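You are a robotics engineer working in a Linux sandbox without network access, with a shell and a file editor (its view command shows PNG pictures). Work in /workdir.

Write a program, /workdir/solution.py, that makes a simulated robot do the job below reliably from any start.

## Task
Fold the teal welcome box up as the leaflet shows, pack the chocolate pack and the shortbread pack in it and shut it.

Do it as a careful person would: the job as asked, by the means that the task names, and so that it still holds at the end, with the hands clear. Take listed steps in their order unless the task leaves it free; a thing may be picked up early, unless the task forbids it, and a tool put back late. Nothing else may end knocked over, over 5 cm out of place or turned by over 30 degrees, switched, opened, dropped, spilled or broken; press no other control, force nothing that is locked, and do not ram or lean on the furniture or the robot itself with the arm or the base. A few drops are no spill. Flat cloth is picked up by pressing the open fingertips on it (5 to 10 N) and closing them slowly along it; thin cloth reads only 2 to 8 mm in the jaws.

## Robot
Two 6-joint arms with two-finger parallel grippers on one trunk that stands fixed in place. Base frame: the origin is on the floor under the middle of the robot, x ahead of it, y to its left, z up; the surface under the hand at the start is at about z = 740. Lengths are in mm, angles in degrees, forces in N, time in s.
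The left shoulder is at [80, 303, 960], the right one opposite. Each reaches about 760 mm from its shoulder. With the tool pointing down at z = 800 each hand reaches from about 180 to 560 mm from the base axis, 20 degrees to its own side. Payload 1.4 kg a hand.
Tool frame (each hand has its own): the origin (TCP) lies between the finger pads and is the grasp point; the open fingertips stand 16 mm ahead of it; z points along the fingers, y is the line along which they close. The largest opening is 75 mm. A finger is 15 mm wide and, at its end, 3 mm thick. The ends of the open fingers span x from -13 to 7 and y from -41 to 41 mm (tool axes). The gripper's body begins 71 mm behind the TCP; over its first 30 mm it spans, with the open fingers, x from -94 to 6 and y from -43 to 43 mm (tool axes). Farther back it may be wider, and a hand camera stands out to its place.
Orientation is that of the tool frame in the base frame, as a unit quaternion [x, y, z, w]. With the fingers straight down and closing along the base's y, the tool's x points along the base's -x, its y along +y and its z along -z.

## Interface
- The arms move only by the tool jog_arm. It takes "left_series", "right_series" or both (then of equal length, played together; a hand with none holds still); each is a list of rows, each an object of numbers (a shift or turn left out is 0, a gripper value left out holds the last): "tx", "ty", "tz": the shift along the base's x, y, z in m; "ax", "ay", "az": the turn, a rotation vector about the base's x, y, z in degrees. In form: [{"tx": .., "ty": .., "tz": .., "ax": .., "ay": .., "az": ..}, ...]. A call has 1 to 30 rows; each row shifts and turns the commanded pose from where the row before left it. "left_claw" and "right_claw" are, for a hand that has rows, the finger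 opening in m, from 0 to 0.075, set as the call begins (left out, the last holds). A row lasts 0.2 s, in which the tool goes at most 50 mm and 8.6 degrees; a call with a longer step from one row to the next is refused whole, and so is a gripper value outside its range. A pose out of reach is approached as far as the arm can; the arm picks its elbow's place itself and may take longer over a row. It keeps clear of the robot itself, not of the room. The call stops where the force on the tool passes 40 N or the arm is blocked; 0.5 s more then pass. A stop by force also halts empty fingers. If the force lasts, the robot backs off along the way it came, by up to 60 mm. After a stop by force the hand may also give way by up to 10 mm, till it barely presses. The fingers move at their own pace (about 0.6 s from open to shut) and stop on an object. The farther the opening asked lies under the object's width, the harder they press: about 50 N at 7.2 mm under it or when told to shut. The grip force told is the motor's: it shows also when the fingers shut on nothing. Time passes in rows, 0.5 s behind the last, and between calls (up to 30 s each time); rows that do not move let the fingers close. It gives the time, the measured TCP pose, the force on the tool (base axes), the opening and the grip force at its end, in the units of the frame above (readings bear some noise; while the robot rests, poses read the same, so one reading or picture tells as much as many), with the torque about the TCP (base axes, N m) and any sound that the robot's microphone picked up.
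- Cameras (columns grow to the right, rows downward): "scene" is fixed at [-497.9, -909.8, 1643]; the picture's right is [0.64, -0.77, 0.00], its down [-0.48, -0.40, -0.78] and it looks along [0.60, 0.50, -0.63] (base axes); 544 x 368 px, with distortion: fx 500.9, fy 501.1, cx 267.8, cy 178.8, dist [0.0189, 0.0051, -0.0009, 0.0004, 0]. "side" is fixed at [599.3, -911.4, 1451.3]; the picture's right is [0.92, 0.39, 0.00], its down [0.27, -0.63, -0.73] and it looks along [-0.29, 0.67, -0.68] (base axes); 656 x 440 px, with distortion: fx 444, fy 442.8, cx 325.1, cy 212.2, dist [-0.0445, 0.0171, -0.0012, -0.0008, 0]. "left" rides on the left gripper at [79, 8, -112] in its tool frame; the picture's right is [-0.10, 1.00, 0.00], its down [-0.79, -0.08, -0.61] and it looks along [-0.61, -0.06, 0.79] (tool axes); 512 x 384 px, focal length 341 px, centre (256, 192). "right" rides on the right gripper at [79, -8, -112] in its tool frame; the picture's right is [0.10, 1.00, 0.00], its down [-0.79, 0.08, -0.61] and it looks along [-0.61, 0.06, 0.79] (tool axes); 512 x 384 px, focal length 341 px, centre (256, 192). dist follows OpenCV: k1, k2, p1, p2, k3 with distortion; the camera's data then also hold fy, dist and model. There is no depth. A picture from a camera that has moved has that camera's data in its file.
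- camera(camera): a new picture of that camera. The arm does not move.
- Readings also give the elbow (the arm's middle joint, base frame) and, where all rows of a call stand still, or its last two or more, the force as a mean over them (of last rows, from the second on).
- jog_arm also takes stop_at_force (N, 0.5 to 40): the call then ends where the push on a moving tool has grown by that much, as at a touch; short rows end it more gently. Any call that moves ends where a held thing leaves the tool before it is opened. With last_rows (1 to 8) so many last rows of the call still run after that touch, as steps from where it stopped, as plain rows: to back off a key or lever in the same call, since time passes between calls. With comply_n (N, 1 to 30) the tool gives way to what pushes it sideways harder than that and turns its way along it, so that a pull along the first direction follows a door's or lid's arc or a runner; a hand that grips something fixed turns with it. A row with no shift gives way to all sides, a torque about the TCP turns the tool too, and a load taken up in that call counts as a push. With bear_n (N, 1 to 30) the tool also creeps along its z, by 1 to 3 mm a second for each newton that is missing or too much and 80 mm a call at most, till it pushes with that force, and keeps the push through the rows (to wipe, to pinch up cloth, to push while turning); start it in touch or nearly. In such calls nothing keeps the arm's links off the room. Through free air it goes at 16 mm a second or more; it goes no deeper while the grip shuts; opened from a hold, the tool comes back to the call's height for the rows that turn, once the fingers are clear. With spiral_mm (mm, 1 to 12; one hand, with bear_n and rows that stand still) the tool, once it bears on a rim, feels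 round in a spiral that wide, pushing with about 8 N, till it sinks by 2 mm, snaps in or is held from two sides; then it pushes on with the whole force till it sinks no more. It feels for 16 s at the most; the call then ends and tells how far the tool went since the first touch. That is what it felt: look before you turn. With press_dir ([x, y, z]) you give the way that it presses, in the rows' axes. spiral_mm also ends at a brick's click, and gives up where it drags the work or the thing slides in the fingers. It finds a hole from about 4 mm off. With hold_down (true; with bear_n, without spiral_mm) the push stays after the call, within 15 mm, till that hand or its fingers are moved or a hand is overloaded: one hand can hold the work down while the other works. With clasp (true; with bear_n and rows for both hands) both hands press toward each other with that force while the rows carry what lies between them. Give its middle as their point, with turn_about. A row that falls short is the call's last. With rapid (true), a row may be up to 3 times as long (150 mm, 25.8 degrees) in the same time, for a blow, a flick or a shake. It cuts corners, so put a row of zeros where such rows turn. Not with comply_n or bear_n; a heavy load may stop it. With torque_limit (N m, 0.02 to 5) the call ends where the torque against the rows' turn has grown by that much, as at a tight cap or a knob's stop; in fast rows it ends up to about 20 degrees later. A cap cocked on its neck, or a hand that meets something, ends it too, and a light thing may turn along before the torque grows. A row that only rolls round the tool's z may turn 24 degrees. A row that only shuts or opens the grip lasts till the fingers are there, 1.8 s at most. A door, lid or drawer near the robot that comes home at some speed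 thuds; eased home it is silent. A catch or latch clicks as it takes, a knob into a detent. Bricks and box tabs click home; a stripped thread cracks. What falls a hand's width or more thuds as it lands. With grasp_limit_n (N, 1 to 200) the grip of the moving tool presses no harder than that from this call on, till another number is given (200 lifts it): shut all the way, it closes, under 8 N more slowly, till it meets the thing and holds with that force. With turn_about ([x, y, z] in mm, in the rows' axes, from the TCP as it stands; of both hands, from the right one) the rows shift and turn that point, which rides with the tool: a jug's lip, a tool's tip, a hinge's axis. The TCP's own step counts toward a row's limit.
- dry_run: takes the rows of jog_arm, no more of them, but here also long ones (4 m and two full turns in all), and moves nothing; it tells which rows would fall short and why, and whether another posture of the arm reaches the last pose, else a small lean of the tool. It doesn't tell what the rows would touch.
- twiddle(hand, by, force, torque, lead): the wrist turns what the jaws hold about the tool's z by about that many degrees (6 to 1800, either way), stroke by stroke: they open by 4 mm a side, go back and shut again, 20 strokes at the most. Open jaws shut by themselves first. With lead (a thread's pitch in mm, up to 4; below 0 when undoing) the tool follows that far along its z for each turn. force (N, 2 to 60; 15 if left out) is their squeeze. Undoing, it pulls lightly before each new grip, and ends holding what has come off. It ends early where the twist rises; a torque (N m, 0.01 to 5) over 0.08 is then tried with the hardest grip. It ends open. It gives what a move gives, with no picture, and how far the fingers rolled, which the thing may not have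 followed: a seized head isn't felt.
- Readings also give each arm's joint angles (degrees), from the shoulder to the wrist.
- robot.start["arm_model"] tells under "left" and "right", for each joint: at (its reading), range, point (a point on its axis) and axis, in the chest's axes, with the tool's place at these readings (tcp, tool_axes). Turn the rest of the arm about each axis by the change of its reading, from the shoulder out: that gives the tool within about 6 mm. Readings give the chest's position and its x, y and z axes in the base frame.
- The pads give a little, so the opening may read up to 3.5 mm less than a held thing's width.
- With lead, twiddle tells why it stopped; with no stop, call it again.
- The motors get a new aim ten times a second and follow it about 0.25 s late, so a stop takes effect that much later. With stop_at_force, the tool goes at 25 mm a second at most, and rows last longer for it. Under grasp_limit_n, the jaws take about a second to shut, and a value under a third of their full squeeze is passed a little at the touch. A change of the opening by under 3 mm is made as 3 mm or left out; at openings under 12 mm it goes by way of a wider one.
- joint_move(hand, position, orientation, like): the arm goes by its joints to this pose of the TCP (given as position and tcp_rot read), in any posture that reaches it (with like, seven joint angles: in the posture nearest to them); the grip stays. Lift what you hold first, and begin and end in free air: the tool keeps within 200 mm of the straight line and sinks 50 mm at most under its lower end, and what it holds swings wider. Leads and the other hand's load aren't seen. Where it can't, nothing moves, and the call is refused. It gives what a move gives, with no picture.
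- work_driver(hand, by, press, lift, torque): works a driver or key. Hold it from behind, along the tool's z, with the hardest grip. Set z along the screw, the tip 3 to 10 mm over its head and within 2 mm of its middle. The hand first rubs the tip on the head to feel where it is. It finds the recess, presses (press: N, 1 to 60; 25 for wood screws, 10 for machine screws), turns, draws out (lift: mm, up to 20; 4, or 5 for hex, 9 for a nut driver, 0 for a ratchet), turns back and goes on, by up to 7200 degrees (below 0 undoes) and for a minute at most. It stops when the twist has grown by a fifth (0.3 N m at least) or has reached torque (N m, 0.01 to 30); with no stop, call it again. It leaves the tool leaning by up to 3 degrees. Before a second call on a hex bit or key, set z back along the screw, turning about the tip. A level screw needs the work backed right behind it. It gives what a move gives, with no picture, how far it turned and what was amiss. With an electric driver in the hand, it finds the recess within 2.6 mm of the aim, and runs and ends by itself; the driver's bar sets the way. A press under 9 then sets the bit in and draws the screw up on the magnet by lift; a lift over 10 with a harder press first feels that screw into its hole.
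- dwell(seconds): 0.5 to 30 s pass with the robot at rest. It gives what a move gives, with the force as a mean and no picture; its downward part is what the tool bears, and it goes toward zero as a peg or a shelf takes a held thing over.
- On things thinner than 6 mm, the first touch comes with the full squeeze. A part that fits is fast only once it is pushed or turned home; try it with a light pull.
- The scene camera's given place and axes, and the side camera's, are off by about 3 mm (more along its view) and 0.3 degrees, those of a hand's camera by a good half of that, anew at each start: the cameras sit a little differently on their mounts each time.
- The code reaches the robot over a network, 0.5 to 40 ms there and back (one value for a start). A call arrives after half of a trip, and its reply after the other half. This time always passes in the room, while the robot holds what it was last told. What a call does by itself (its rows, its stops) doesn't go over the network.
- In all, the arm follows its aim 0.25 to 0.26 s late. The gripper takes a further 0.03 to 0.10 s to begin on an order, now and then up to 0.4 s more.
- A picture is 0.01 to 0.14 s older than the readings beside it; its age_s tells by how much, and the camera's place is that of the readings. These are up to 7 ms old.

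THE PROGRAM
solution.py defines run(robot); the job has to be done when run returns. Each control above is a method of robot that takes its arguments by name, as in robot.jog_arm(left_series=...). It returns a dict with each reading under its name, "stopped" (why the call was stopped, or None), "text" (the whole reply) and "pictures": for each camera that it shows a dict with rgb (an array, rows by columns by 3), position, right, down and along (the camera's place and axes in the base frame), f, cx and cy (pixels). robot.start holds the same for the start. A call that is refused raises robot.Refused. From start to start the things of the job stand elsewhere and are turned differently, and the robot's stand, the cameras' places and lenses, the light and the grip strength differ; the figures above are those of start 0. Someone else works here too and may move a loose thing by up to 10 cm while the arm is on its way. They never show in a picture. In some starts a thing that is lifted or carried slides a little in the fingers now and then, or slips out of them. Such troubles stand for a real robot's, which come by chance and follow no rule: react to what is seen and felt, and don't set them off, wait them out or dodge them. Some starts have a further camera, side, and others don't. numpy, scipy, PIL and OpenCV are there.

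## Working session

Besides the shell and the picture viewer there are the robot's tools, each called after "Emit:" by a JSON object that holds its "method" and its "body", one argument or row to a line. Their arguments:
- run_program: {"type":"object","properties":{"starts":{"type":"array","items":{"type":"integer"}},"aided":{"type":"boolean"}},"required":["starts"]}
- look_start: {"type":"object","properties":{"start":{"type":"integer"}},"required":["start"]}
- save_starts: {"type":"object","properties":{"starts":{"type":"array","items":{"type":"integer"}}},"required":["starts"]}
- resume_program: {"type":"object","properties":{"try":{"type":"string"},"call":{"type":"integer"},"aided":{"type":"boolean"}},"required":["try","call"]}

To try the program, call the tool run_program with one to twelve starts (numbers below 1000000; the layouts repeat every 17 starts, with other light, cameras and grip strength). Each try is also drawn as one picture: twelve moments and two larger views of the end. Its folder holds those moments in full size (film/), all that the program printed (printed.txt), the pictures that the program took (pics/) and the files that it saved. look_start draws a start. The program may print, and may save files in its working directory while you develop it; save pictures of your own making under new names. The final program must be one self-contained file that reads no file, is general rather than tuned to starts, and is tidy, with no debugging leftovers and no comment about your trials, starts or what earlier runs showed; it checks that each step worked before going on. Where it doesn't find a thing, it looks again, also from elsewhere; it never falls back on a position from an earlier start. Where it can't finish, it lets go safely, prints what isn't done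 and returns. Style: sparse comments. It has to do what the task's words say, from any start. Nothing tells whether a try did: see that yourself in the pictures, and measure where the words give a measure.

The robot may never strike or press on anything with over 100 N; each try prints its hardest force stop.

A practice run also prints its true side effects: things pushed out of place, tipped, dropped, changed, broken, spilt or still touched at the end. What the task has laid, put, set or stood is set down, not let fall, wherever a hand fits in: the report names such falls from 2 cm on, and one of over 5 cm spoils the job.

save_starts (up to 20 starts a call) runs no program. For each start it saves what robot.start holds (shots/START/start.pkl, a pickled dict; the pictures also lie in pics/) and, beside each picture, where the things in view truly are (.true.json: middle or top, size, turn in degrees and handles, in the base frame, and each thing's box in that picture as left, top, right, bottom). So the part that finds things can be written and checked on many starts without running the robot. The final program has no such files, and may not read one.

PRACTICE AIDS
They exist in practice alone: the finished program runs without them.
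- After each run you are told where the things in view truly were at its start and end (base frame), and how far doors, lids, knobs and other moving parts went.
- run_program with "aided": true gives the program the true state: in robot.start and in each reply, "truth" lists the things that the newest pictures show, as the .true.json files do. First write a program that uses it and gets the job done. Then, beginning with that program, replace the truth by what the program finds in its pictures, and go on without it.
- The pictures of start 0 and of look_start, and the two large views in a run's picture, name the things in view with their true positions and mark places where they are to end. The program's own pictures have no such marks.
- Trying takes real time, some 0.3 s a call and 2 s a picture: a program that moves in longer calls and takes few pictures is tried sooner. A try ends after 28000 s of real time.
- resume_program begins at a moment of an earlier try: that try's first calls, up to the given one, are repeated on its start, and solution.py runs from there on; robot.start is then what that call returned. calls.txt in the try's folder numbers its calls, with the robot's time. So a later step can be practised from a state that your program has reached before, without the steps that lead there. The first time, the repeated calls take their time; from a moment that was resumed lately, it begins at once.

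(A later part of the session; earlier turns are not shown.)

```bash
cd /workdir/dev; cat see.py
```

```text
from box import *
from types import SimpleNamespace

# ---------------------------------------------------------------- pictures


class View:
    """A picture with its camera."""

    def __init__(self, picture, C=None, R=None):
        self.C = np.array(picture['position'], float) if C is None else C
        self.R = camera_axes(picture) if R is None else R
        self.focal = np.array([picture['f'], picture.get('fy', picture['f'])])
        self.centre = np.array([picture['cx'], picture['cy']])
        self.dist = np.array(picture.get('dist', np.zeros(5)), float)
        self.rgb = cv2.GaussianBlur(picture['rgb'].astype(np.float32), (0, 0), 0.7)
        self.size = np.array(self.rgb.shape[1::-1])
        red, green = self.rgb[..., 0], self.rgb[..., 1]
        self.teal = (green - red) / (green + red + 6)
        self.hidden = np.zeros(red.shape, np.uint8)

    def project(self, points):
        d = (points - self.C) @ self.R
        depth = d[..., 2]
        xy = d[..., :2] / np.maximum(depth, 1.0)[..., None]
        if self.dist.any():
            k1, k2, p1, p2, _ = self.dist
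            x, y = xy[..., 0], xy[..., 1]
            r = np.minimum(x * x + y * y, 1.5)
            k = 1 + k1 * r + k2 * r * r
            xy = np.stack([x * k + 2 * p1 * x * y + p2 * (r + 2 * x * x),
                           y * k + p1 * (r + 2 * y * y) + 2 * p2 * x * y], -1)
        return xy * self.focal + self.centre, depth

    def rays(self, uv):
        xy = (np.asarray(uv, float) - self.centre) / self.focal
        if self.dist.any():
            xy = cv2.undistortPoints(xy.reshape(-1, 1, 2), np.eye(3), self.dist).reshape(xy.shape)
        return np.concatenate([xy, np.ones(xy.shape[:-1] + (1,))], -1) @ self.R.T

    def on_plane(self, uv, z):
        rays = self.rays(uv)
        return self.C + rays * (z - self.C[2]) / np.minimum(rays[..., 2:], -1e-3)

    def inside(self, uv, depth, border=3):
        return (depth > 20) & (uv > border).all(-1) & (uv < self.size - border).all(-1)

    def fill(self, image, points, value=1, offset=0, hull=False):
        """Paint a polygon or a convex body, cut off before the camera."""
        depth = (points - self.C) @ self.R[:, 2] - 15
        n = len(points)
        pairs = [(i, j) for i in range(n) for j in range(n) if i != j] if hull and depth.min() < 0 else \
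            [(i, (i + 1) % n) for i in range(n)]
        kept = []
        for i, j in pairs:
            if depth[i] > 0:
                kept.append(points[i])
            if depth[i] * depth[j] < 0:
                kept.append(points[i] + (points[j] - points[i]) * depth[i] / (depth[i] - depth[j]))
        if len(kept) > 2:
            uv = np.int32(np.clip(self.project(np.array(kept))[0] + offset - 0.5, -3e4, 3e4) * 8)
            cv2.fillPoly(image, [cv2.convexHull(uv) if hull else uv], value, shift=3)

    def hide_arms(self, arms, own=None):
        self.hidden[:] = 0
        for hand, arm in arms.items():
            mask = np.zeros_like(self.hidden)
            p, R = arm.pose()
            pieces = hand_pieces(arm.width)
            for piece in pieces[:-3] if hand == own else pieces:
                self.fill(mask, piece @ R.T + p, hull=True)
            if hand != own:
                ball = cuboid([-38] * 3, [38] * 3)
                for a, b in arm_links(hand, arm.q):
                    self.fill(mask, np.vstack([a + ball, b + ball]), hull=True)
            self.hidden |= cv2.dilate(mask, np.ones((9, 9), np.uint8))
        if own is None:
            self.fill(self.hidden, PLATFORM, hull=True)


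PLATFORM = cuboid((-130, -420, 850), (125, 420, 900))


def sample(image, uv):
    flat = (uv.reshape(-1, uv.shape[-2], 2) - 0.5).astype(np.float32)
    out = cv2.remap(image, flat[..., 0], flat[..., 1], cv2.INTER_LINEAR, borderMode=cv2.BORDER_REPLICATE)
    return out.reshape(uv.shape[:-1] + image.shape[2:])


def silhouette(view, Rs, ts, pad=0):
    image = np.zeros(tuple(view.size[::-1] + 2 * pad), np.uint8)
    for outline, R, t in zip(OUTLINES, Rs, ts):
        view.fill(image, outline @ R.T + t, offset=pad)
    return image


def teal_level(view):
    strong = view.teal[(view.teal > 0.2) & (view.hidden == 0)]
    return 0.5 * np.median(strong) if len(strong) > 200 else 0.18


def turn_camera_onto_box(view, place, angles, pad=72):
    """Turn a poorly known camera so that the model covers the teal in its picture."""
    Rs, ts = panel_frames(place, angles)
    votes = np.where(view.hidden > 0, 0, np.where(view.teal > view.level, 1, -1)).astype(np.float32)
    votes = cv2.resize(votes, None, fx=0.25, fy=0.25, interpolation=cv2.INTER_AREA)
    start, best = view.R, (-np.inf, view.R)
    for roll in np.arange(-9, 10, 3) * RAD:
        view.R = start @ rz(roll)
        model = cv2.resize(np.float32(silhouette(view, Rs, ts, pad)), None, fx=0.25, fy=0.25, interpolation=cv2.INTER_AREA)
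        score = cv2.matchTemplate(model, votes, cv2.TM_CCORR)
        score -= 0.03 * ((np.indices(score.shape) - pad // 4) ** 2).sum(0)
        _, value, _, at = cv2.minMaxLoc(score)
        if value > best[0]:
            shift = (np.array(at) * 4 - pad) / view.focal
            best = (value, view.R @ ry(shift[0]) @ rx(-shift[1]))
    view.R = best[1]


def visible_edges(view, place, angles):
    """Points where the picture should change from teal to something else, the way out of the teal,
    how the points shift that way with the unknowns, and their panels."""
    Rs, ts = panel_frames(place, angles)
    use = (EDGE_CREASE < 0) | (np.abs(angles[EDGE_CREASE]) > 0.5)
    panel, cut = EDGE_PANEL[use], EDGE_CREASE[use] < 0
    point = np.einsum('nij,nj->ni', Rs[panel], EDGE_POINT[use]) + ts[panel]
    normal, face = np.einsum('nij,nj->ni', Rs[panel], EDGE_NORMAL[use]), Rs[panel][:, :, 2]
    ray, along = point - view.C, np.cross(face, normal)
    out = np.cross(ray, along)
    out /= np.linalg.norm(out, axis=1)[:, None] + 1e-9
    out *= np.sign((out * normal).sum(1))[:, None]
    near = HALF * np.where(cut[:, None], -np.sign((ray * face).sum(1))[:, None] * face, out)
    wide = cut & ((ray * normal).sum(1) < 0) & (np.abs((out * near).sum(1)) * view.focal[0] > np.linalg.norm(ray, axis=1))
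    point = np.vstack([point + near, (point - near)[wide]])
    panel, out, along = (np.concatenate([a, a[wide]]) for a in (panel, out, along))
    uv, depth = view.project(point)
    keep = view.inside(uv, depth, 5)
    panel, point, out, along, uv, depth = (a[keep] for a in (panel, point, out, along, uv, depth))
    if not len(uv):
        return uv, uv, np.zeros((0, 9 + len(CREASES))), panel
    probes = point - view.C + np.array([-2.2, -0.8, 0.8, 2.2])[:, None, None] * out * (depth / view.focal[0])[:, None]
    met, teal = (a.reshape(4, -1) for a in cast(view.C, probes.reshape(-1, 3), Rs, ts))
    keep = (teal[0] == teal[1]) & (teal[1] != teal[2]) & (teal[2] == teal[3]) & (met[1:3] == panel).any(0)
    out *= np.where(teal[0], 1, -1)[:, None]
    panel, point, out, along, uv = (a[keep] for a in (panel, point, out, along, uv))
    slope = np.stack([view.project(point + 0.1 * e)[0] - uv for e in np.eye(3)], -1) * 10
    tangent = np.einsum('nij,nj->ni', slope, along)
    n = np.c_[tangent[:, 1], -tangent[:, 0]]
    n /= np.linalg.norm(n, axis=1)[:, None] + 1e-9
    n *= np.sign((np.einsum('nij,nj->ni', slope, out) * n).sum(1))[:, None]
    keep = (sample(view.hidden, uv[:, None] + n[:, None] * [[-3], [4]]) == 0).all(1) if len(uv) else keep[:0]
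    panel, point, slope, n, uv = (a[keep] for a in (panel, point, slope, n, uv))
    g = np.einsum('ni,nij->nj', n, slope)
    J = np.zeros((len(uv), 9 + len(CREASES)))
    J[:, :3], J[:, 3:6] = -g, -np.cross(point - view.C, g)
    J[:, 6:8], J[:, 8] = g[:, :2], np.cross(point - ts[0], g)[:, 2]
    axes = np.einsum('cij,cj->ci', Rs[1:], CREASE_AXIS)
    moments = np.cross(np.einsum('cij,cj->ci', Rs[1:], CREASE_AT) + ts[1:], axes)
    J[:, 9:] = MOVED_BY[panel] * (np.cross(point, g) @ axes.T + g @ moments.T)
    return uv, n, J, panel


def find_edges(view, uv, n, reach):
    """Offset along n to where the teal ends near each point, and whether it does."""
    far = int(np.ceil(reach.max())) + 4
    s = np.arange(-far, far + 0.1, 0.5)
    spots = uv[:, None] + n[:, None] * s[:, None]
    rgb, teal = sample(view.rgb, spots), sample(view.teal, spots)
    bad = (sample(view.hidden, spots) > 0) | ~view.inside(spots, 100, 1)
    s, tint = s[6:-6], rgb[..., 1] - rgb[..., 0]
    step = tint[:, 4:-8] - tint[:, 8:-4]
    valid = (teal[:, 1:-11] > view.level) & (np.minimum(teal[:, 8:-4], teal[:, 11:-1]) < view.level) & ~bad[:, :-12] & ~bad[:, 12:]
    score = np.where(valid & (np.abs(s) <= reach[:, None]), step / (np.abs(tint[:, 1:-11]) + 5), 0)
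    score *= 1 - 0.4 * np.minimum(np.abs(s) / reach[:, None], 1)
    k = score.argmax(1)
    weight = np.maximum(step, 0) ** 2 * (np.abs(np.arange(len(s)) - k[:, None]) <= 3)
    return (weight * s).sum(1) / (weight.sum(1) + 1e-9), score.max(1) > 0.15


def slide_box_onto_teal(view, place, angles, far):
    """The place, at most so far off, at which the model covers the teal in a picture best."""
    grid = np.indices((200, 200)).transpose(1, 2, 0) * 4.0 - 400 + place[:2]
    uv, depth = view.project(np.concatenate([grid, np.full((200, 200, 1), TABLE + 5)], -1))
    votes = np.where(sample(view.teal, uv) > view.level, 1, -1) * (view.inside(uv, depth) & (sample(view.hidden, uv) == 0))
    pad, best = int(far / 4), (-np.inf, place)
    votes = np.pad(np.float32(votes), pad)
    for turn in np.arange(-3, 3.1) * 2.5 * RAD if far < 50 else np.arange(-12, 13) * 3 * RAD:
        model = np.zeros((200, 200), np.float32)
        for outline, R, t in zip(OUTLINES, *panel_frames(place + [0, 0, turn], angles)):
            corners = outline @ R.T + t
            shadow = corners[:, :2] + (corners - view.C)[:, :2] * np.clip((corners[:, 2:] - TABLE - 5) / np.maximum(view.C[2] - corners[:, 2:], 1), -1, 3)
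            cv2.fillPoly(model, [np.int32((shadow - place[:2] + 400)[:, ::-1] * 2)], 1, shift=3)
        score = cv2.matchTemplate(votes, model, cv2.TM_CCORR) - 0.05 * ((np.indices((2 * pad + 1,) * 2) - pad) ** 2).sum(0)
        _, value, _, at = cv2.minMaxLoc(score)
        best = max(best, (value, place + [4 * (at[1] - pad), 4 * (at[0] - pad), turn]), key=lambda b: b[0])
    return best[1]


class Belief:
    """Joint Gaussian estimate of both arms' calibration, the fixed cameras, the box's place and its creases."""
    SLOT = {'left': slice(0, 31), 'right': slice(31, 62), 'scene': slice(62, 68), 'side': slice(68, 74)}
    BOX = slice(74, 77 + len(CREASES))

    def __init__(self, arms, packs):
        self.arms, self.packs = arms, packs
        fixed = np.r_[3, 3, 3, np.full(3, 0.3 * RAD)]
        self.x = np.r_[CAL_MEAN, CAL_MEAN, np.zeros(15 + len(CREASES))]
        self.P = np.diag(np.r_[CAL_SD, CAL_SD, fixed, fixed, 10, 10, 0.05, np.full(len(CREASES), 1e-3)] ** 2)
        self.calibrate()

    def calibrate(self):
        for hand, arm in self.arms.items():
            arm.cal = self.x[self.SLOT[hand]].copy()

    @property
    def place(self):
        return self.x[74:77]

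    @property
    def angles(self):
        return self.x[77:]

    @property
    def state(self):
        return np.r_[self.x[self.BOX], 0]

    def angle(self, name):
        return self.angles[CREASES.index(name)] / RAD

    def doubt(self, name):
        k = 77 + CREASES.index(name)
        return np.sqrt(self.P[k, k]) / RAD

    def loosen(self, mm=0.0, turn=0.0, creases=0.0):
        self.P[self.BOX, self.BOX] += np.diag(np.r_[mm, mm, turn * RAD, creases * RAD * (self.angles > 0.1)] ** 2)

    def expect(self, name, degrees, spread):
        k = 77 + CREASES.index(name)
        self.x[k], self.P[k], self.P[:, k] = degrees * RAD, 0, 0
        self.P[k, k] = (spread * RAD) ** 2

    def assume(self, state):
        """Expect the box in a state that a hand should have left it in."""
        before, self.place[:] = self.place.copy(), state[:3]
        self.take_packs_along(before)
        for name, now, angle in zip(CREASES, self.angles.copy(), state[3:]):
            if abs(angle - now) > 1e-3:
                self.expect(name, angle / RAD, 8)

    def take_packs_along(self, before):
        for name, pack in self.packs.items():
            offset, turn = pack.centre - [*before[:2], 0], self.place[2] - before[2]
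            if np.abs(offset @ rz(before[2]))[:2].max() < 80:
                self.packs[name] = pack.moved(*(rz(turn) @ offset + [*self.place[:2], 0] - pack.centre), turn)

    def camera(self, name, picture, values):
        if name in self.arms:
            return self.arms[name].camera(values)
        return picture['position'] + values[:3], rot(values[3:]) @ camera_axes(picture)

    def view(self, name, picture):
        view = View(picture, *self.camera(name, picture, self.x[self.SLOT[name]]))
        view.hide_arms(self.arms, name if name in self.arms else None)
        view.level = teal_level(view)
        return view

    def sensitivity(self, name, picture):
        """How the camera's pose, the box's place and the creases follow from the state."""
        slot = self.SLOT[name]
        C0, R0 = self.camera(name, picture, self.x[slot])
        A = np.zeros((9 + len(CREASES), len(self.x)))
        A[6:, self.BOX] = np.eye(3 + len(CREASES))
        for k in range(slot.start, slot.stop):
            values = self.x[slot].copy()
            values[k - slot.start] += 1e-4
            C, R = self.camera(name, picture, values)
            D = R @ R0.T
            A[:6, k] = np.r_[C - C0, D[2, 1], D[0, 2], D[1, 0]] * 1e4
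        return A

    def match(self, name, picture, skip):
        sight = Sight(self, name, picture)
        y = np.zeros(len(sight.S))
        if sight.vague > 1.5 * RAD:
            turn_camera_onto_box(sight.view, self.place, self.angles)
            y[3:6] = rotvec(sight.view.R @ sight.R.T)
        fit = sight.fit(y, skip)
        for far in (40, 140):
            if fit.share < 0.82 and sight.vague < 1.5 * RAD:
                fit = max(fit, sight.refit(far, skip), key=lambda f: f.merit)
        return sight, fit

    def update(self, name, picture, free=None, scores=None):
        """Fit the model to a picture and return the share of its edges that was found. The crease free may
        stand at any angle; how well each of SWEEP fits is added to scores."""
        skip = MOVED_BY[:, CREASES.index(free)] if free else np.zeros(len(NAMES), bool)
        sight, fit = self.match(name, picture, skip)
        sight.anew = fit.anew
        if free and fit.share > 0.5:
            total, k = scores + sight.sweep(fit.y, free), 9 + CREASES.index(free)
            fit.y[k] = SWEEP[total.argmax()] * RAD - self.angles[k - 9]
            fit = sight.fit(fit.y, skip & False, (5, 3, 2.5), [k], 4 * RAD)
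            if fit.share > SURE:
                scores[:] = total
        sight.view.marks = fit
        if fit.share > SURE:
            before = self.place.copy()
            for k, (value, spread) in fit.anew.items():
                j = self.BOX.start + k - 6
                self.x[j], self.P[j], self.P[:, j] = self.x[j] + value, 0, 0
                self.P[j, j] = spread ** 2
            K = self.P @ sight.A.T @ np.linalg.inv(fit.S)
            self.x += K @ (fit.y - fit.mean)
            self.P -= K @ (fit.S - fit.after) @ K.T
            self.P = (self.P + self.P.T) / 2
            self.take_packs_along(before)
            self.calibrate()
        return sight.view, fit.share


SWEEP = np.arange(-6, 153, 3.0)
SURE = 0.72


class Sight:
    """One picture against the belief. The unknowns are the changes of the camera's pose, the box's place and the creases."""

    def __init__(self, belief, name, picture):
        self.view, self.box, self.A = belief.view(name, picture), belief.x[belief.BOX].copy(), belief.sensitivity(name, picture)
        for pack in belief.packs.values():
            self.view.fill(self.view.hidden, pack.corners(3), hull=True)
        self.C, self.R, self.S = self.view.C, self.view.R, self.A @ belief.P @ self.A.T
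        self.vague, self.anew = np.sqrt(np.trace(self.S[3:6, 3:6])), {}
        shift, turn = (0.6 + 150 * self.vague ** 2, 0.12 * RAD + 0.3 * self.vague ** 2) if name in SIGN else (0.2, 0.02 * RAD)
        self.S[:6, :6] += np.diag(np.repeat([shift, turn], 3) ** 2)

    def edges(self, y):
        self.view.C, self.view.R = self.C + y[:3], rot(y[3:6]) @ self.R
        return visible_edges(self.view, self.box[:3] + y[6:9], self.box[3:] + y[9:])

    def fit(self, y, skip, limits=(22, 16, 11, 7, 5, 3, 2.5), anew=(), spread=0.0):
        """Unknowns listed in anew forget what was believed and begin at y."""
        fit = SimpleNamespace(y=y.copy(), mean=np.zeros(len(y)), S=self.S.copy(), share=0.0, merit=0.0,
                              anew={**self.anew, **{k: (y[k], s) for k, s in zip(anew, np.ones(len(anew)) * spread)}})
        for k, (value, sd) in fit.anew.items():
            fit.mean[k], fit.S[k], fit.S[:, k] = value, 0, 0
            fit.S[k, k] = sd ** 2
        prior = np.linalg.inv(fit.S)
        for limit in limits:
            uv, n, J, panel = self.edges(fit.y)
            uv, n, J = (a[~skip[panel]] for a in (uv, n, J))
            if len(uv) < 10:
                fit.share = fit.merit = 0.0
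                break
            reach = np.clip(3.5 * np.sqrt(((J @ fit.S) * J).sum(1)), 2.5, limit)
            offset, found = find_edges(self.view, uv, n, reach)
            move = np.zeros(len(y))
            for _ in range(3):
                weight = found / (1 + ((offset - J @ move) / (0.25 * reach)) ** 2) / (0.6 + 0.1 * reach) ** 2
                fit.after = np.linalg.inv(J.T @ (J * weight[:, None]) + prior)
                move = fit.after @ (J.T @ (weight * offset) - prior @ (fit.y - fit.mean))
            fit.y += move
            fit.uv, fit.good, fit.rest = uv, found & (np.abs(offset - J @ move) < 1.2), offset - J @ move
            fit.share, fit.merit = fit.good.sum() / max(len(uv), 25), 2 * fit.good.sum() - len(uv) - 15 * bool(fit.anew)
        return fit

    def refit(self, far, skip):
        """Fit as if the box had been moved."""
        y = np.zeros(len(self.S))
        self.view.C, self.view.R = self.C, self.R
        y[6:9] = slide_box_onto_teal(self.view, self.box[:3], self.box[3:], far) - self.box[:3]
        return self.fit(y, skip, anew=[6, 7, 8], spread=np.array([8, 8, 3 * RAD]))

    def sweep(self, y, name):
        """For each angle of one crease, the edges that are found less those that are missing."""
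        k, y, scores = 9 + CREASES.index(name), y.copy(), []
        for angle in SWEEP * RAD:
            y[k] = angle - self.box[k - 6]
            uv, n, J, _ = self.edges(y)
            if len(uv):
                slack = 1.5 + 1.5 * RAD * np.abs(J[:, k])
                offset, found = find_edges(self.view, uv, n, slack + 1)
                scores.append((2 * found / (1 + (offset / slack) ** 4) - 1).sum())
            else:
                scores.append(0)
        return np.array(scores)


GRID_ORIGIN, GRID_STEP, GRID_SHAPE = np.array([-100.0, -900.0]), 4.0, (300, 420)


def table_grid(z=TABLE):
    cells = np.indices(GRID_SHAPE).transpose(1, 2, 0) * GRID_STEP + GRID_ORIGIN
    return np.concatenate([cells, np.full(GRID_SHAPE + (1,), z)], -1)


def find_blank(views):
    """Place of the flat blank from pictures of the table, and the share of it that shows teal."""
    votes = np.zeros(GRID_SHAPE, np.float32)
    for view in views:
        uv, depth = view.project(table_grid())
        seen = view.inside(uv, depth) & (sample(view.hidden, uv) == 0)
        votes += seen * np.where(sample(view.teal, uv) > view.level, 1, -1)
    votes = np.pad(np.clip(votes, -1, 1), 90)
    best = (-np.inf, None, 1)
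    for yaw in np.arange(0, 360, 3) * RAD:
        model = np.zeros((181, 181), np.float32)
        for outline in OUTLINES:
            cv2.fillPoly(model, [np.int32(((outline @ rz(yaw).T)[:, 1::-1] / GRID_STEP + 90) * 8)], 1, shift=3)
        area = model.sum()
        model -= 0.5 * (cv2.dilate(model, np.ones((9, 9), np.uint8)) - model)
        _, value, _, at = cv2.minMaxLoc(cv2.matchTemplate(votes, model, cv2.TM_CCORR))
        if value > best[0]:
            best = (value, np.r_[GRID_ORIGIN + GRID_STEP * np.array(at[::-1]), yaw], area)
    return best[1], best[0] / best[2]
```

```bash
cd /workdir/dev; cp -r /workdir/dev /tmp/dev_bak11; cat /tmp/ed.py; cat X; cat table.py; cat mock.py; grep -n "options\|marks" *.py | grep -vE "^(old|x[0-9]|a[0-9]|e[0-9]|o[0-9]|t[0-9]|pry|lift|f1|k0|vt)" | cut -c1-170
```

```text
import os
os.chdir('/workdir/dev')
def sub(f, a, b, n=1):
    s = open(f).read(); assert a in s, (f, a); open(f, 'w').write(s.replace(a, b) if n == 0 else s.replace(a, b, n))
def cut(f, a, b, new=''):
    s = open(f).read(); i = s.index(a); j = s.index(b, i) if b else len(s); open(f, 'w').write(s[:i] + new + s[j:])
#!/bin/bash
# usage: X checkpoint 'python statements using J'
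cd /workdir/dev
cat > xx.py <<F
def run(robot):
    J = resume(robot, '$1')
    def f():
        $2
    guarded(J, f)
F
./build.sh harness.py xb.py xx.py
from see import *

# ---------------------------------------------------------------- the leaflet, the table and the packs

SLOPE = np.array([0.5, 0, 0.866])
DRAWINGS = [(u, w) for w in (221, 134) for u in (-150, -50, 52, 150)] + [(-100, 46), (100, 46)]
MARGINS = [(u, w) for w in (180, 92) for u in (-150, -50, 50, 150)] + [(-180, 46), (0, 46), (180, 46)]
PACKS = {'chocolate': (115.0, 50.0, 19.0), 'shortbread': (110.0, 52.0, 21.0)}


def on_leaflet(places, points):
    """Points of the leaflet (to the right, up its slope) in the room; a place is the middle of its foot and its turn."""
    u, w = np.array(points, float).T
    c, s = np.cos(places[..., 2:]), np.sin(places[..., 2:])
    x, y = SLOPE[0] * w, -u
    return np.stack([places[..., :1] + c * x - s * y, places[..., 1:2] + s * x + c * y, TABLE + 4 + SLOPE[2] * w + 0 * c], -1)


def find_leaflet(views):
    """The leaflet's place by its teal drawings, and how well they match, up to 1."""
    points = [(u + du, w + dw) for u, w in DRAWINGS for du, dw in ((-16, 6), (16, -6))] + MARGINS
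    weights = np.r_[np.full(2 * len(DRAWINGS), 0.5 / len(DRAWINGS)), np.full(len(MARGINS), -1.5 / len(MARGINS))]
    tints = [cv2.GaussianBlur(np.clip((view.teal - np.median(view.teal) - 0.03) / 0.08, 0, 1) * (view.hidden == 0), (0, 0), 1.5) for view in views]

    def match(places):
        spots, total = on_leaflet(places, points), 0
        for view, tint in zip(views, tints):
            uv, depth = view.project(spots)
            total = total + (sample(tint, uv) * view.inside(uv, depth)) @ weights
        return total / len(views)

    def around(place, steps, counts):
        return place + (np.indices(2 * np.array(counts) + 1).reshape(3, -1).T - counts) * steps
    coarse = np.vstack([places[np.argsort(match(places))[-3:]] for places in
                        (around([680, -150, turn * RAD], (12, 12, 0), (24, 48, 0)) for turn in range(-48, 49, 6))])
    fine = np.vstack([around(place, (3, 3, 1.5 * RAD), (4, 4, 3)) for place in coarse[np.argsort(match(coarse))[-6:]]])
    scores = match(fine)
    return fine[scores.argmax()], scores.max()


def leaflet_corners(place):
    face = on_leaflet(place, [(u, w) for u in (-210, 210) for w in (0, 300)])
    return np.vstack([face, face[::2] + rz(place[2]) @ [195, 0, 0]])


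def balanced(view):
    """The picture's three colours, each as a share of the table's."""
    uv, depth = view.project(table_grid()[95:165, 140:310])
    colours = sample(view.rgb, uv)[view.inside(uv, depth) & (sample(view.hidden, uv) == 0)] + 2
    beige = colours[(np.abs(colours[:, 1:] / colours[:, :1] - [0.88, 0.68]) < [0.1, 0.14]).all(1) & (colours[:, 0] > 50)]
    return np.moveaxis((view.rgb + 2) / (np.median(beige, 0) if len(beige) > 30 else [160, 143, 112]), -1, 0)


def from_above(view, image, z=TABLE):
    """An image of votes laid on the table's grid."""
    uv, depth = view.project(table_grid(z))
    return sample(np.float32(image), uv) * (view.inside(uv, depth) & (sample(view.hidden, uv) == 0))


def find_rim(views):
    """How near and how far to the left the table top reaches, as far as the views show it."""
    votes = 0
    for view in views:
        red, green, blue = balanced(view)
        beige = (np.abs(blue / red - 0.97) < 0.14) & (np.abs(green / red - 1) < 0.06) & (red > 0.35)
        votes = votes + from_above(view, np.where(beige, 1, np.where(view.teal > view.level, 0, -1)))
    top = cv2.morphologyEx(np.uint8(votes > 0), cv2.MORPH_OPEN, np.ones((5, 5), np.uint8))
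    near = [np.argmax(column) for column in top.T[150:310] if column.any()]
    left = [len(row) - 1 - np.argmax(row[::-1]) for row in top[95:165] if row.any()]
    return GRID_ORIGIN + GRID_STEP * np.array([np.percentile(near, 25), np.median(left)]) if near and left else None


class Pack:
    def __init__(self, size, centre, yaw):
        self.size, self.centre, self.yaw = np.array(size, float), np.array(centre, float), yaw

    def corners(self, margin=0.0):
        return cuboid(-self.size / 2 - margin, self.size / 2 + margin) @ rz(self.yaw).T + self.centre

    def moved(self, x, y, z, turn):
        return Pack(self.size, self.centre + [x, y, z], self.yaw + turn)


def pack_votes(view, name):
    red, green, blue = balanced(view) * np.array([1, 0.89, 0.7])[:, None, None]
    hue, depth = (green - blue) / np.maximum(red - blue, 0.02), (red - blue) / (red + blue)
    found = (hue > 0.15) & (hue < 0.52) & (depth > 0.16) & (red < 0.85) if name == 'chocolate' else (hue > 0.53) & (hue < 0.9) & (depth > 0.36)
    found = cv2.morphologyEx(cv2.medianBlur(np.uint8(found), 3), cv2.MORPH_CLOSE, np.ones((7, 7), np.uint8))
    return np.where(view.hidden > 0, 0, 2.0 * found - 1).astype(np.float32)


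def find_pack(view, name, floor=TABLE):
    """A pack as it lies flat or on its edge in a view, and the share of it that shows in its colour; or None and 0."""
    votes = pack_votes(view, name)
    length, width, height = PACKS[name]
    grid = from_above(view, votes, floor + 0.7 * height)
    grid[(table_grid()[..., 0] > 800) | (np.abs(table_grid()[..., 1]) > 620)] = -1
    _, labels, stats, _ = cv2.connectedComponentsWithStats(np.uint8(grid > 0))
    areas = stats[1:, 4] * GRID_STEP ** 2
    if not len(areas) or areas.max() < 1000:
        return None, 0.0
    cells = np.argwhere(labels == 1 + np.abs(np.log(areas / 7000)).argmin()) * GRID_STEP + GRID_ORIGIN
    axis = np.linalg.eigh(np.cov(cells.T))[1][:, 1]

    def covered(pack):
        image = np.zeros(votes.shape, np.uint8)
        view.fill(image, pack.corners(), hull=True)
        return votes[image > 0]
    fits = []
    for size in ((length, width, height), (length, height, width)):
        pack = Pack(size, [*cells.mean(0), floor + size[2] / 2], np.arctan2(axis[1], axis[0]))
        score = covered(pack).sum()
        for step in (16, 8, 4, 2, 1, 0.5):
            for _ in range(6):
                c, s = step * np.cos(pack.yaw), step * np.sin(pack.yaw)
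                tries = [pack.moved(*(sign * np.array(move))) for move in ((c, s, 0, 0), (-s, c, 0, 0), (0, 0, 0, step / 50)) for sign in (1, -1)]
                scores = [covered(other).sum() for other in tries]
                if max(scores) <= score:
                    break
                pack, score = tries[np.argmax(scores)], max(scores)
        fits.append((score * (1.0 if fits else 1.08), pack))
    score, pack = max(fits, key=lambda fit: fit[0])
    uv, depth = view.project(pack.corners())
    return pack, (covered(pack) > 0).sum() / max(cv2.contourArea(cv2.convexHull(np.float32(uv))), len(covered(pack)), 1)
import os, sys, runpy, time, pickle, json, glob, numpy as np
S = int(sys.argv[1]) if len(sys.argv) > 1 else None
D = f'/tmp/mock{"" if S is None else S}'
os.environ['MOCK'] = '1'; os.makedirs(D, exist_ok=True); os.chdir(D)
from scipy.spatial.transform import Rotation as Rot
G = runpy.run_path('/workdir/solution.py'); G = G['run'].__globals__
class Mock:
    class Refused(Exception): pass
    def __init__(s): s.start = {} if S is None else pickle.load(open(f'/workdir/shots/{S}/start.pkl', 'rb')); s.t = 0; s.n = 0
    def adopt(s, job): s.job = job; s.w = {h: a.width for h, a in job.arms.items()}
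    def reply(s):
        r = {'stopped': None, 'text': '', 'time': s.t}; s.n += 1
        for h, a in s.job.arms.items():
            p, R = G['fk'](h, a.aim)
            r.update({h + '_position': p, h + '_tcp_rot': Rot.from_matrix(R).as_quat(), h + '_width': s.w[h], h + '_wrist_force': [0, 0, 20], h + '_grip_force': 9})
        return r
    def jog_arm(s, **k):
        for h in s.w:
            if h + '_claw' in k: assert 0 <= k[h + '_claw'] <= .075 and h + '_series' in k; s.w[h] = 9 if k[h + '_claw'] == .003 else max(k[h + '_claw'] * 1000, 2)
            s.t += .2 * len(k.get(h + '_series', []))
        return s.reply()
    def joint_move(s, **k): return s.reply()
    def dwell(s, seconds): s.t += seconds; return s.reply()
m = Mock(); t = time.time()
Job = G['Job']
def explore(J):
    m.adopt(J)
    T = {t['name']: t for f in glob.glob(f'/workdir/shots/{S}/pics/*.true.json') for t in json.load(open(f))['things']}
    b = T['teal welcome box']; J.belief.place[:] = [*b['centre'][:2], b['yaw'] * G['RAD']]
    J.fixtures = G['surface'](G['leaflet_corners'](pickle.load(open('/workdir/dev/leaflets.pkl', 'rb'))[S]), 12)
    J.rim = np.array([270 if S in (1, 2, 4, 5, 8, 11, 12, 16) else 160, 352.])
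    J.belief.P *= 0.01
    for n, size in G['PACKS'].items(): t = T[n + ' pack']; J.packs[n] = G['Pack'](size, t['centre'], t['yaw'] * G['RAD'])
    J.park('left'); J.park('right')
Job.explore = explore
Job.spot_pack = lambda J, name: J.packs[name]
Job.survey = lambda J, *a, **k: True
seat = Job.press_home
def seat2(J, *a): seat(J, *a); J.heard += 'click click'
Job.press_home = seat2
Job.review = lambda J, hand, names, shapes: J.belief.assume(G['shaped'](J.belief.state, dict(zip(names, shapes[-1]))))
pry = Job.pry
def pry2(J, name, rest): pry(J, name, rest); J.belief.expect(name, 26, 1)
Job.pry = pry2
try: G['run'](m)
finally: print(S, 'mock calls', m.n, 'sim', round(m.t), 'real', round(time.time() - t))
arm.py:225:    def play(self, commands, claws=None, rest=1, **options):
arm.py:241:            reply = self.take(self.robot.jog_arm(**args, **options))
arm.py:248:    def follow(self, paths, claws=None, force=None, rest=1, point=(0, 0, 16), **options):
arm.py:257:        return self.play(commands, claws, rest, **options)
arm.py:263:    def go(self, hand, p, R, step=25.0, turn=5.0, claw=None, force=None, rest=1, **options):
arm.py:265:                           {hand: force}, rest, **options)
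arm.py:267:    def grip(self, hand, width, rows=3, **options):
arm.py:268:        return self.take(self.robot.jog_arm(**{hand + '_series': [{'tx': 0.0}] * rows, hand + '_claw': claw_value(width)}, **options))
folds.py:44:        self.hand, self.push, self.options = hand, -force * UP, (hand, turn, lean, spin)
folds.py:81:        self.options = (hand, flip, lean, shift, top, round(back))
folds.py:130:        self.name, self.hand, self.stages, self.cost, self.options = name, hand, stages, cost, (hand, flip, lean, shift, stages[1][0])
folds.py:243:        self.note(purpose, None, move.options, hold and hold.options, round(fit, 2))
folds.py:312:                self.note('drag', None, [(hold.options, self.in_box(hold.p)[1].round(), round(hold.push[2]), round(hold.fit, 2)) for hold in pair])
folds.py:368:            options = [Pinch(self, name, rest, back, top, hand, flip, lean, shift) for hand in SIGN for flip in (1, -1)
folds.py:370:            return [pinch for pinch in options if (pinch.foot + (pinch.wide if rest < 50 else 0) * pinch.out)[0] > self.rim[0] + 4]
front.py:10:        self.tilt, self.options = tilt, (tilt, shift)
geo.py:4:np.set_printoptions(precision=1,suppress=True,linewidth=200)
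harness.py:4:np.set_printoptions(precision=1, suppress=True, linewidth=200)
job.py:125:        options = []
job.py:134:                options.append((worth(q, way) - 0.7 * np.abs(q - arm.q).max(), len(options), q))
job.py:135:                if len(options) == tries:
job.py:137:        for _, _, q in sorted(options, reverse=True)[:6]:
lid.py:11:        self.state, self.options, ahead = cell.belief.state, (turn, lean), cell.belief.place[2] / RAD + 180
off.py:9:def marks(J, moves, skip, beside=None, n=6):
off.py:14:        S = J.space(m.hand, skip, [(other.solve(*p[:2])[0], p[2]) for p in poses]); S.marks = np.full(4, -9.)
off.py:15:        f = S.rate(m.outline()); out.append((f - m.cost, m.options, round(f, 2), round(m.cost, 2), np.round(S.marks, 2).tolist()))
packs.py:10:        self.hand, self.pack, self.goal, self.options = hand, pack, goal, (hand, flip, lean, shift, laps)
packs.py:82:        self.note('carry', None, name, move.options, round(move.fit, 2))
packs.py:142:        self.note('pull', None, name, rakes[0].way, rakes[0].options, round(rakes[0].fit, 2), rakes[0].cost)
plan.py:62:        marks = [min(margin for _, margin in solved) / RAD - 6]
plan.py:63:        if marks[0] < 0 or max(np.abs(a[0] - b[0]).max() for a in solved for b in solved) > 3.3:
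plan.py:75:            marks.append(min((q + lead - Q_LO).min(), (Q_HI - q - lead).min()) / RAD - 3)
plan.py:76:        self.marks = np.array([min(marks) / 16, (work - 4) / 14, (rest - 10) / 25, (guard - 8) / 20])
plan.py:77:        return min(self.marks.min(), 1)
see.py:305:        sight.view.marks = fit
shut.py:10:        self.hand, self.push, self.options = 'left', -14 * UP, (x, turn, lean, spin)
shut.py:24:        self.state, self.flip, self.side, self.x, self.options = cell.belief.state, flip, side, x, (flip, side, x)
```

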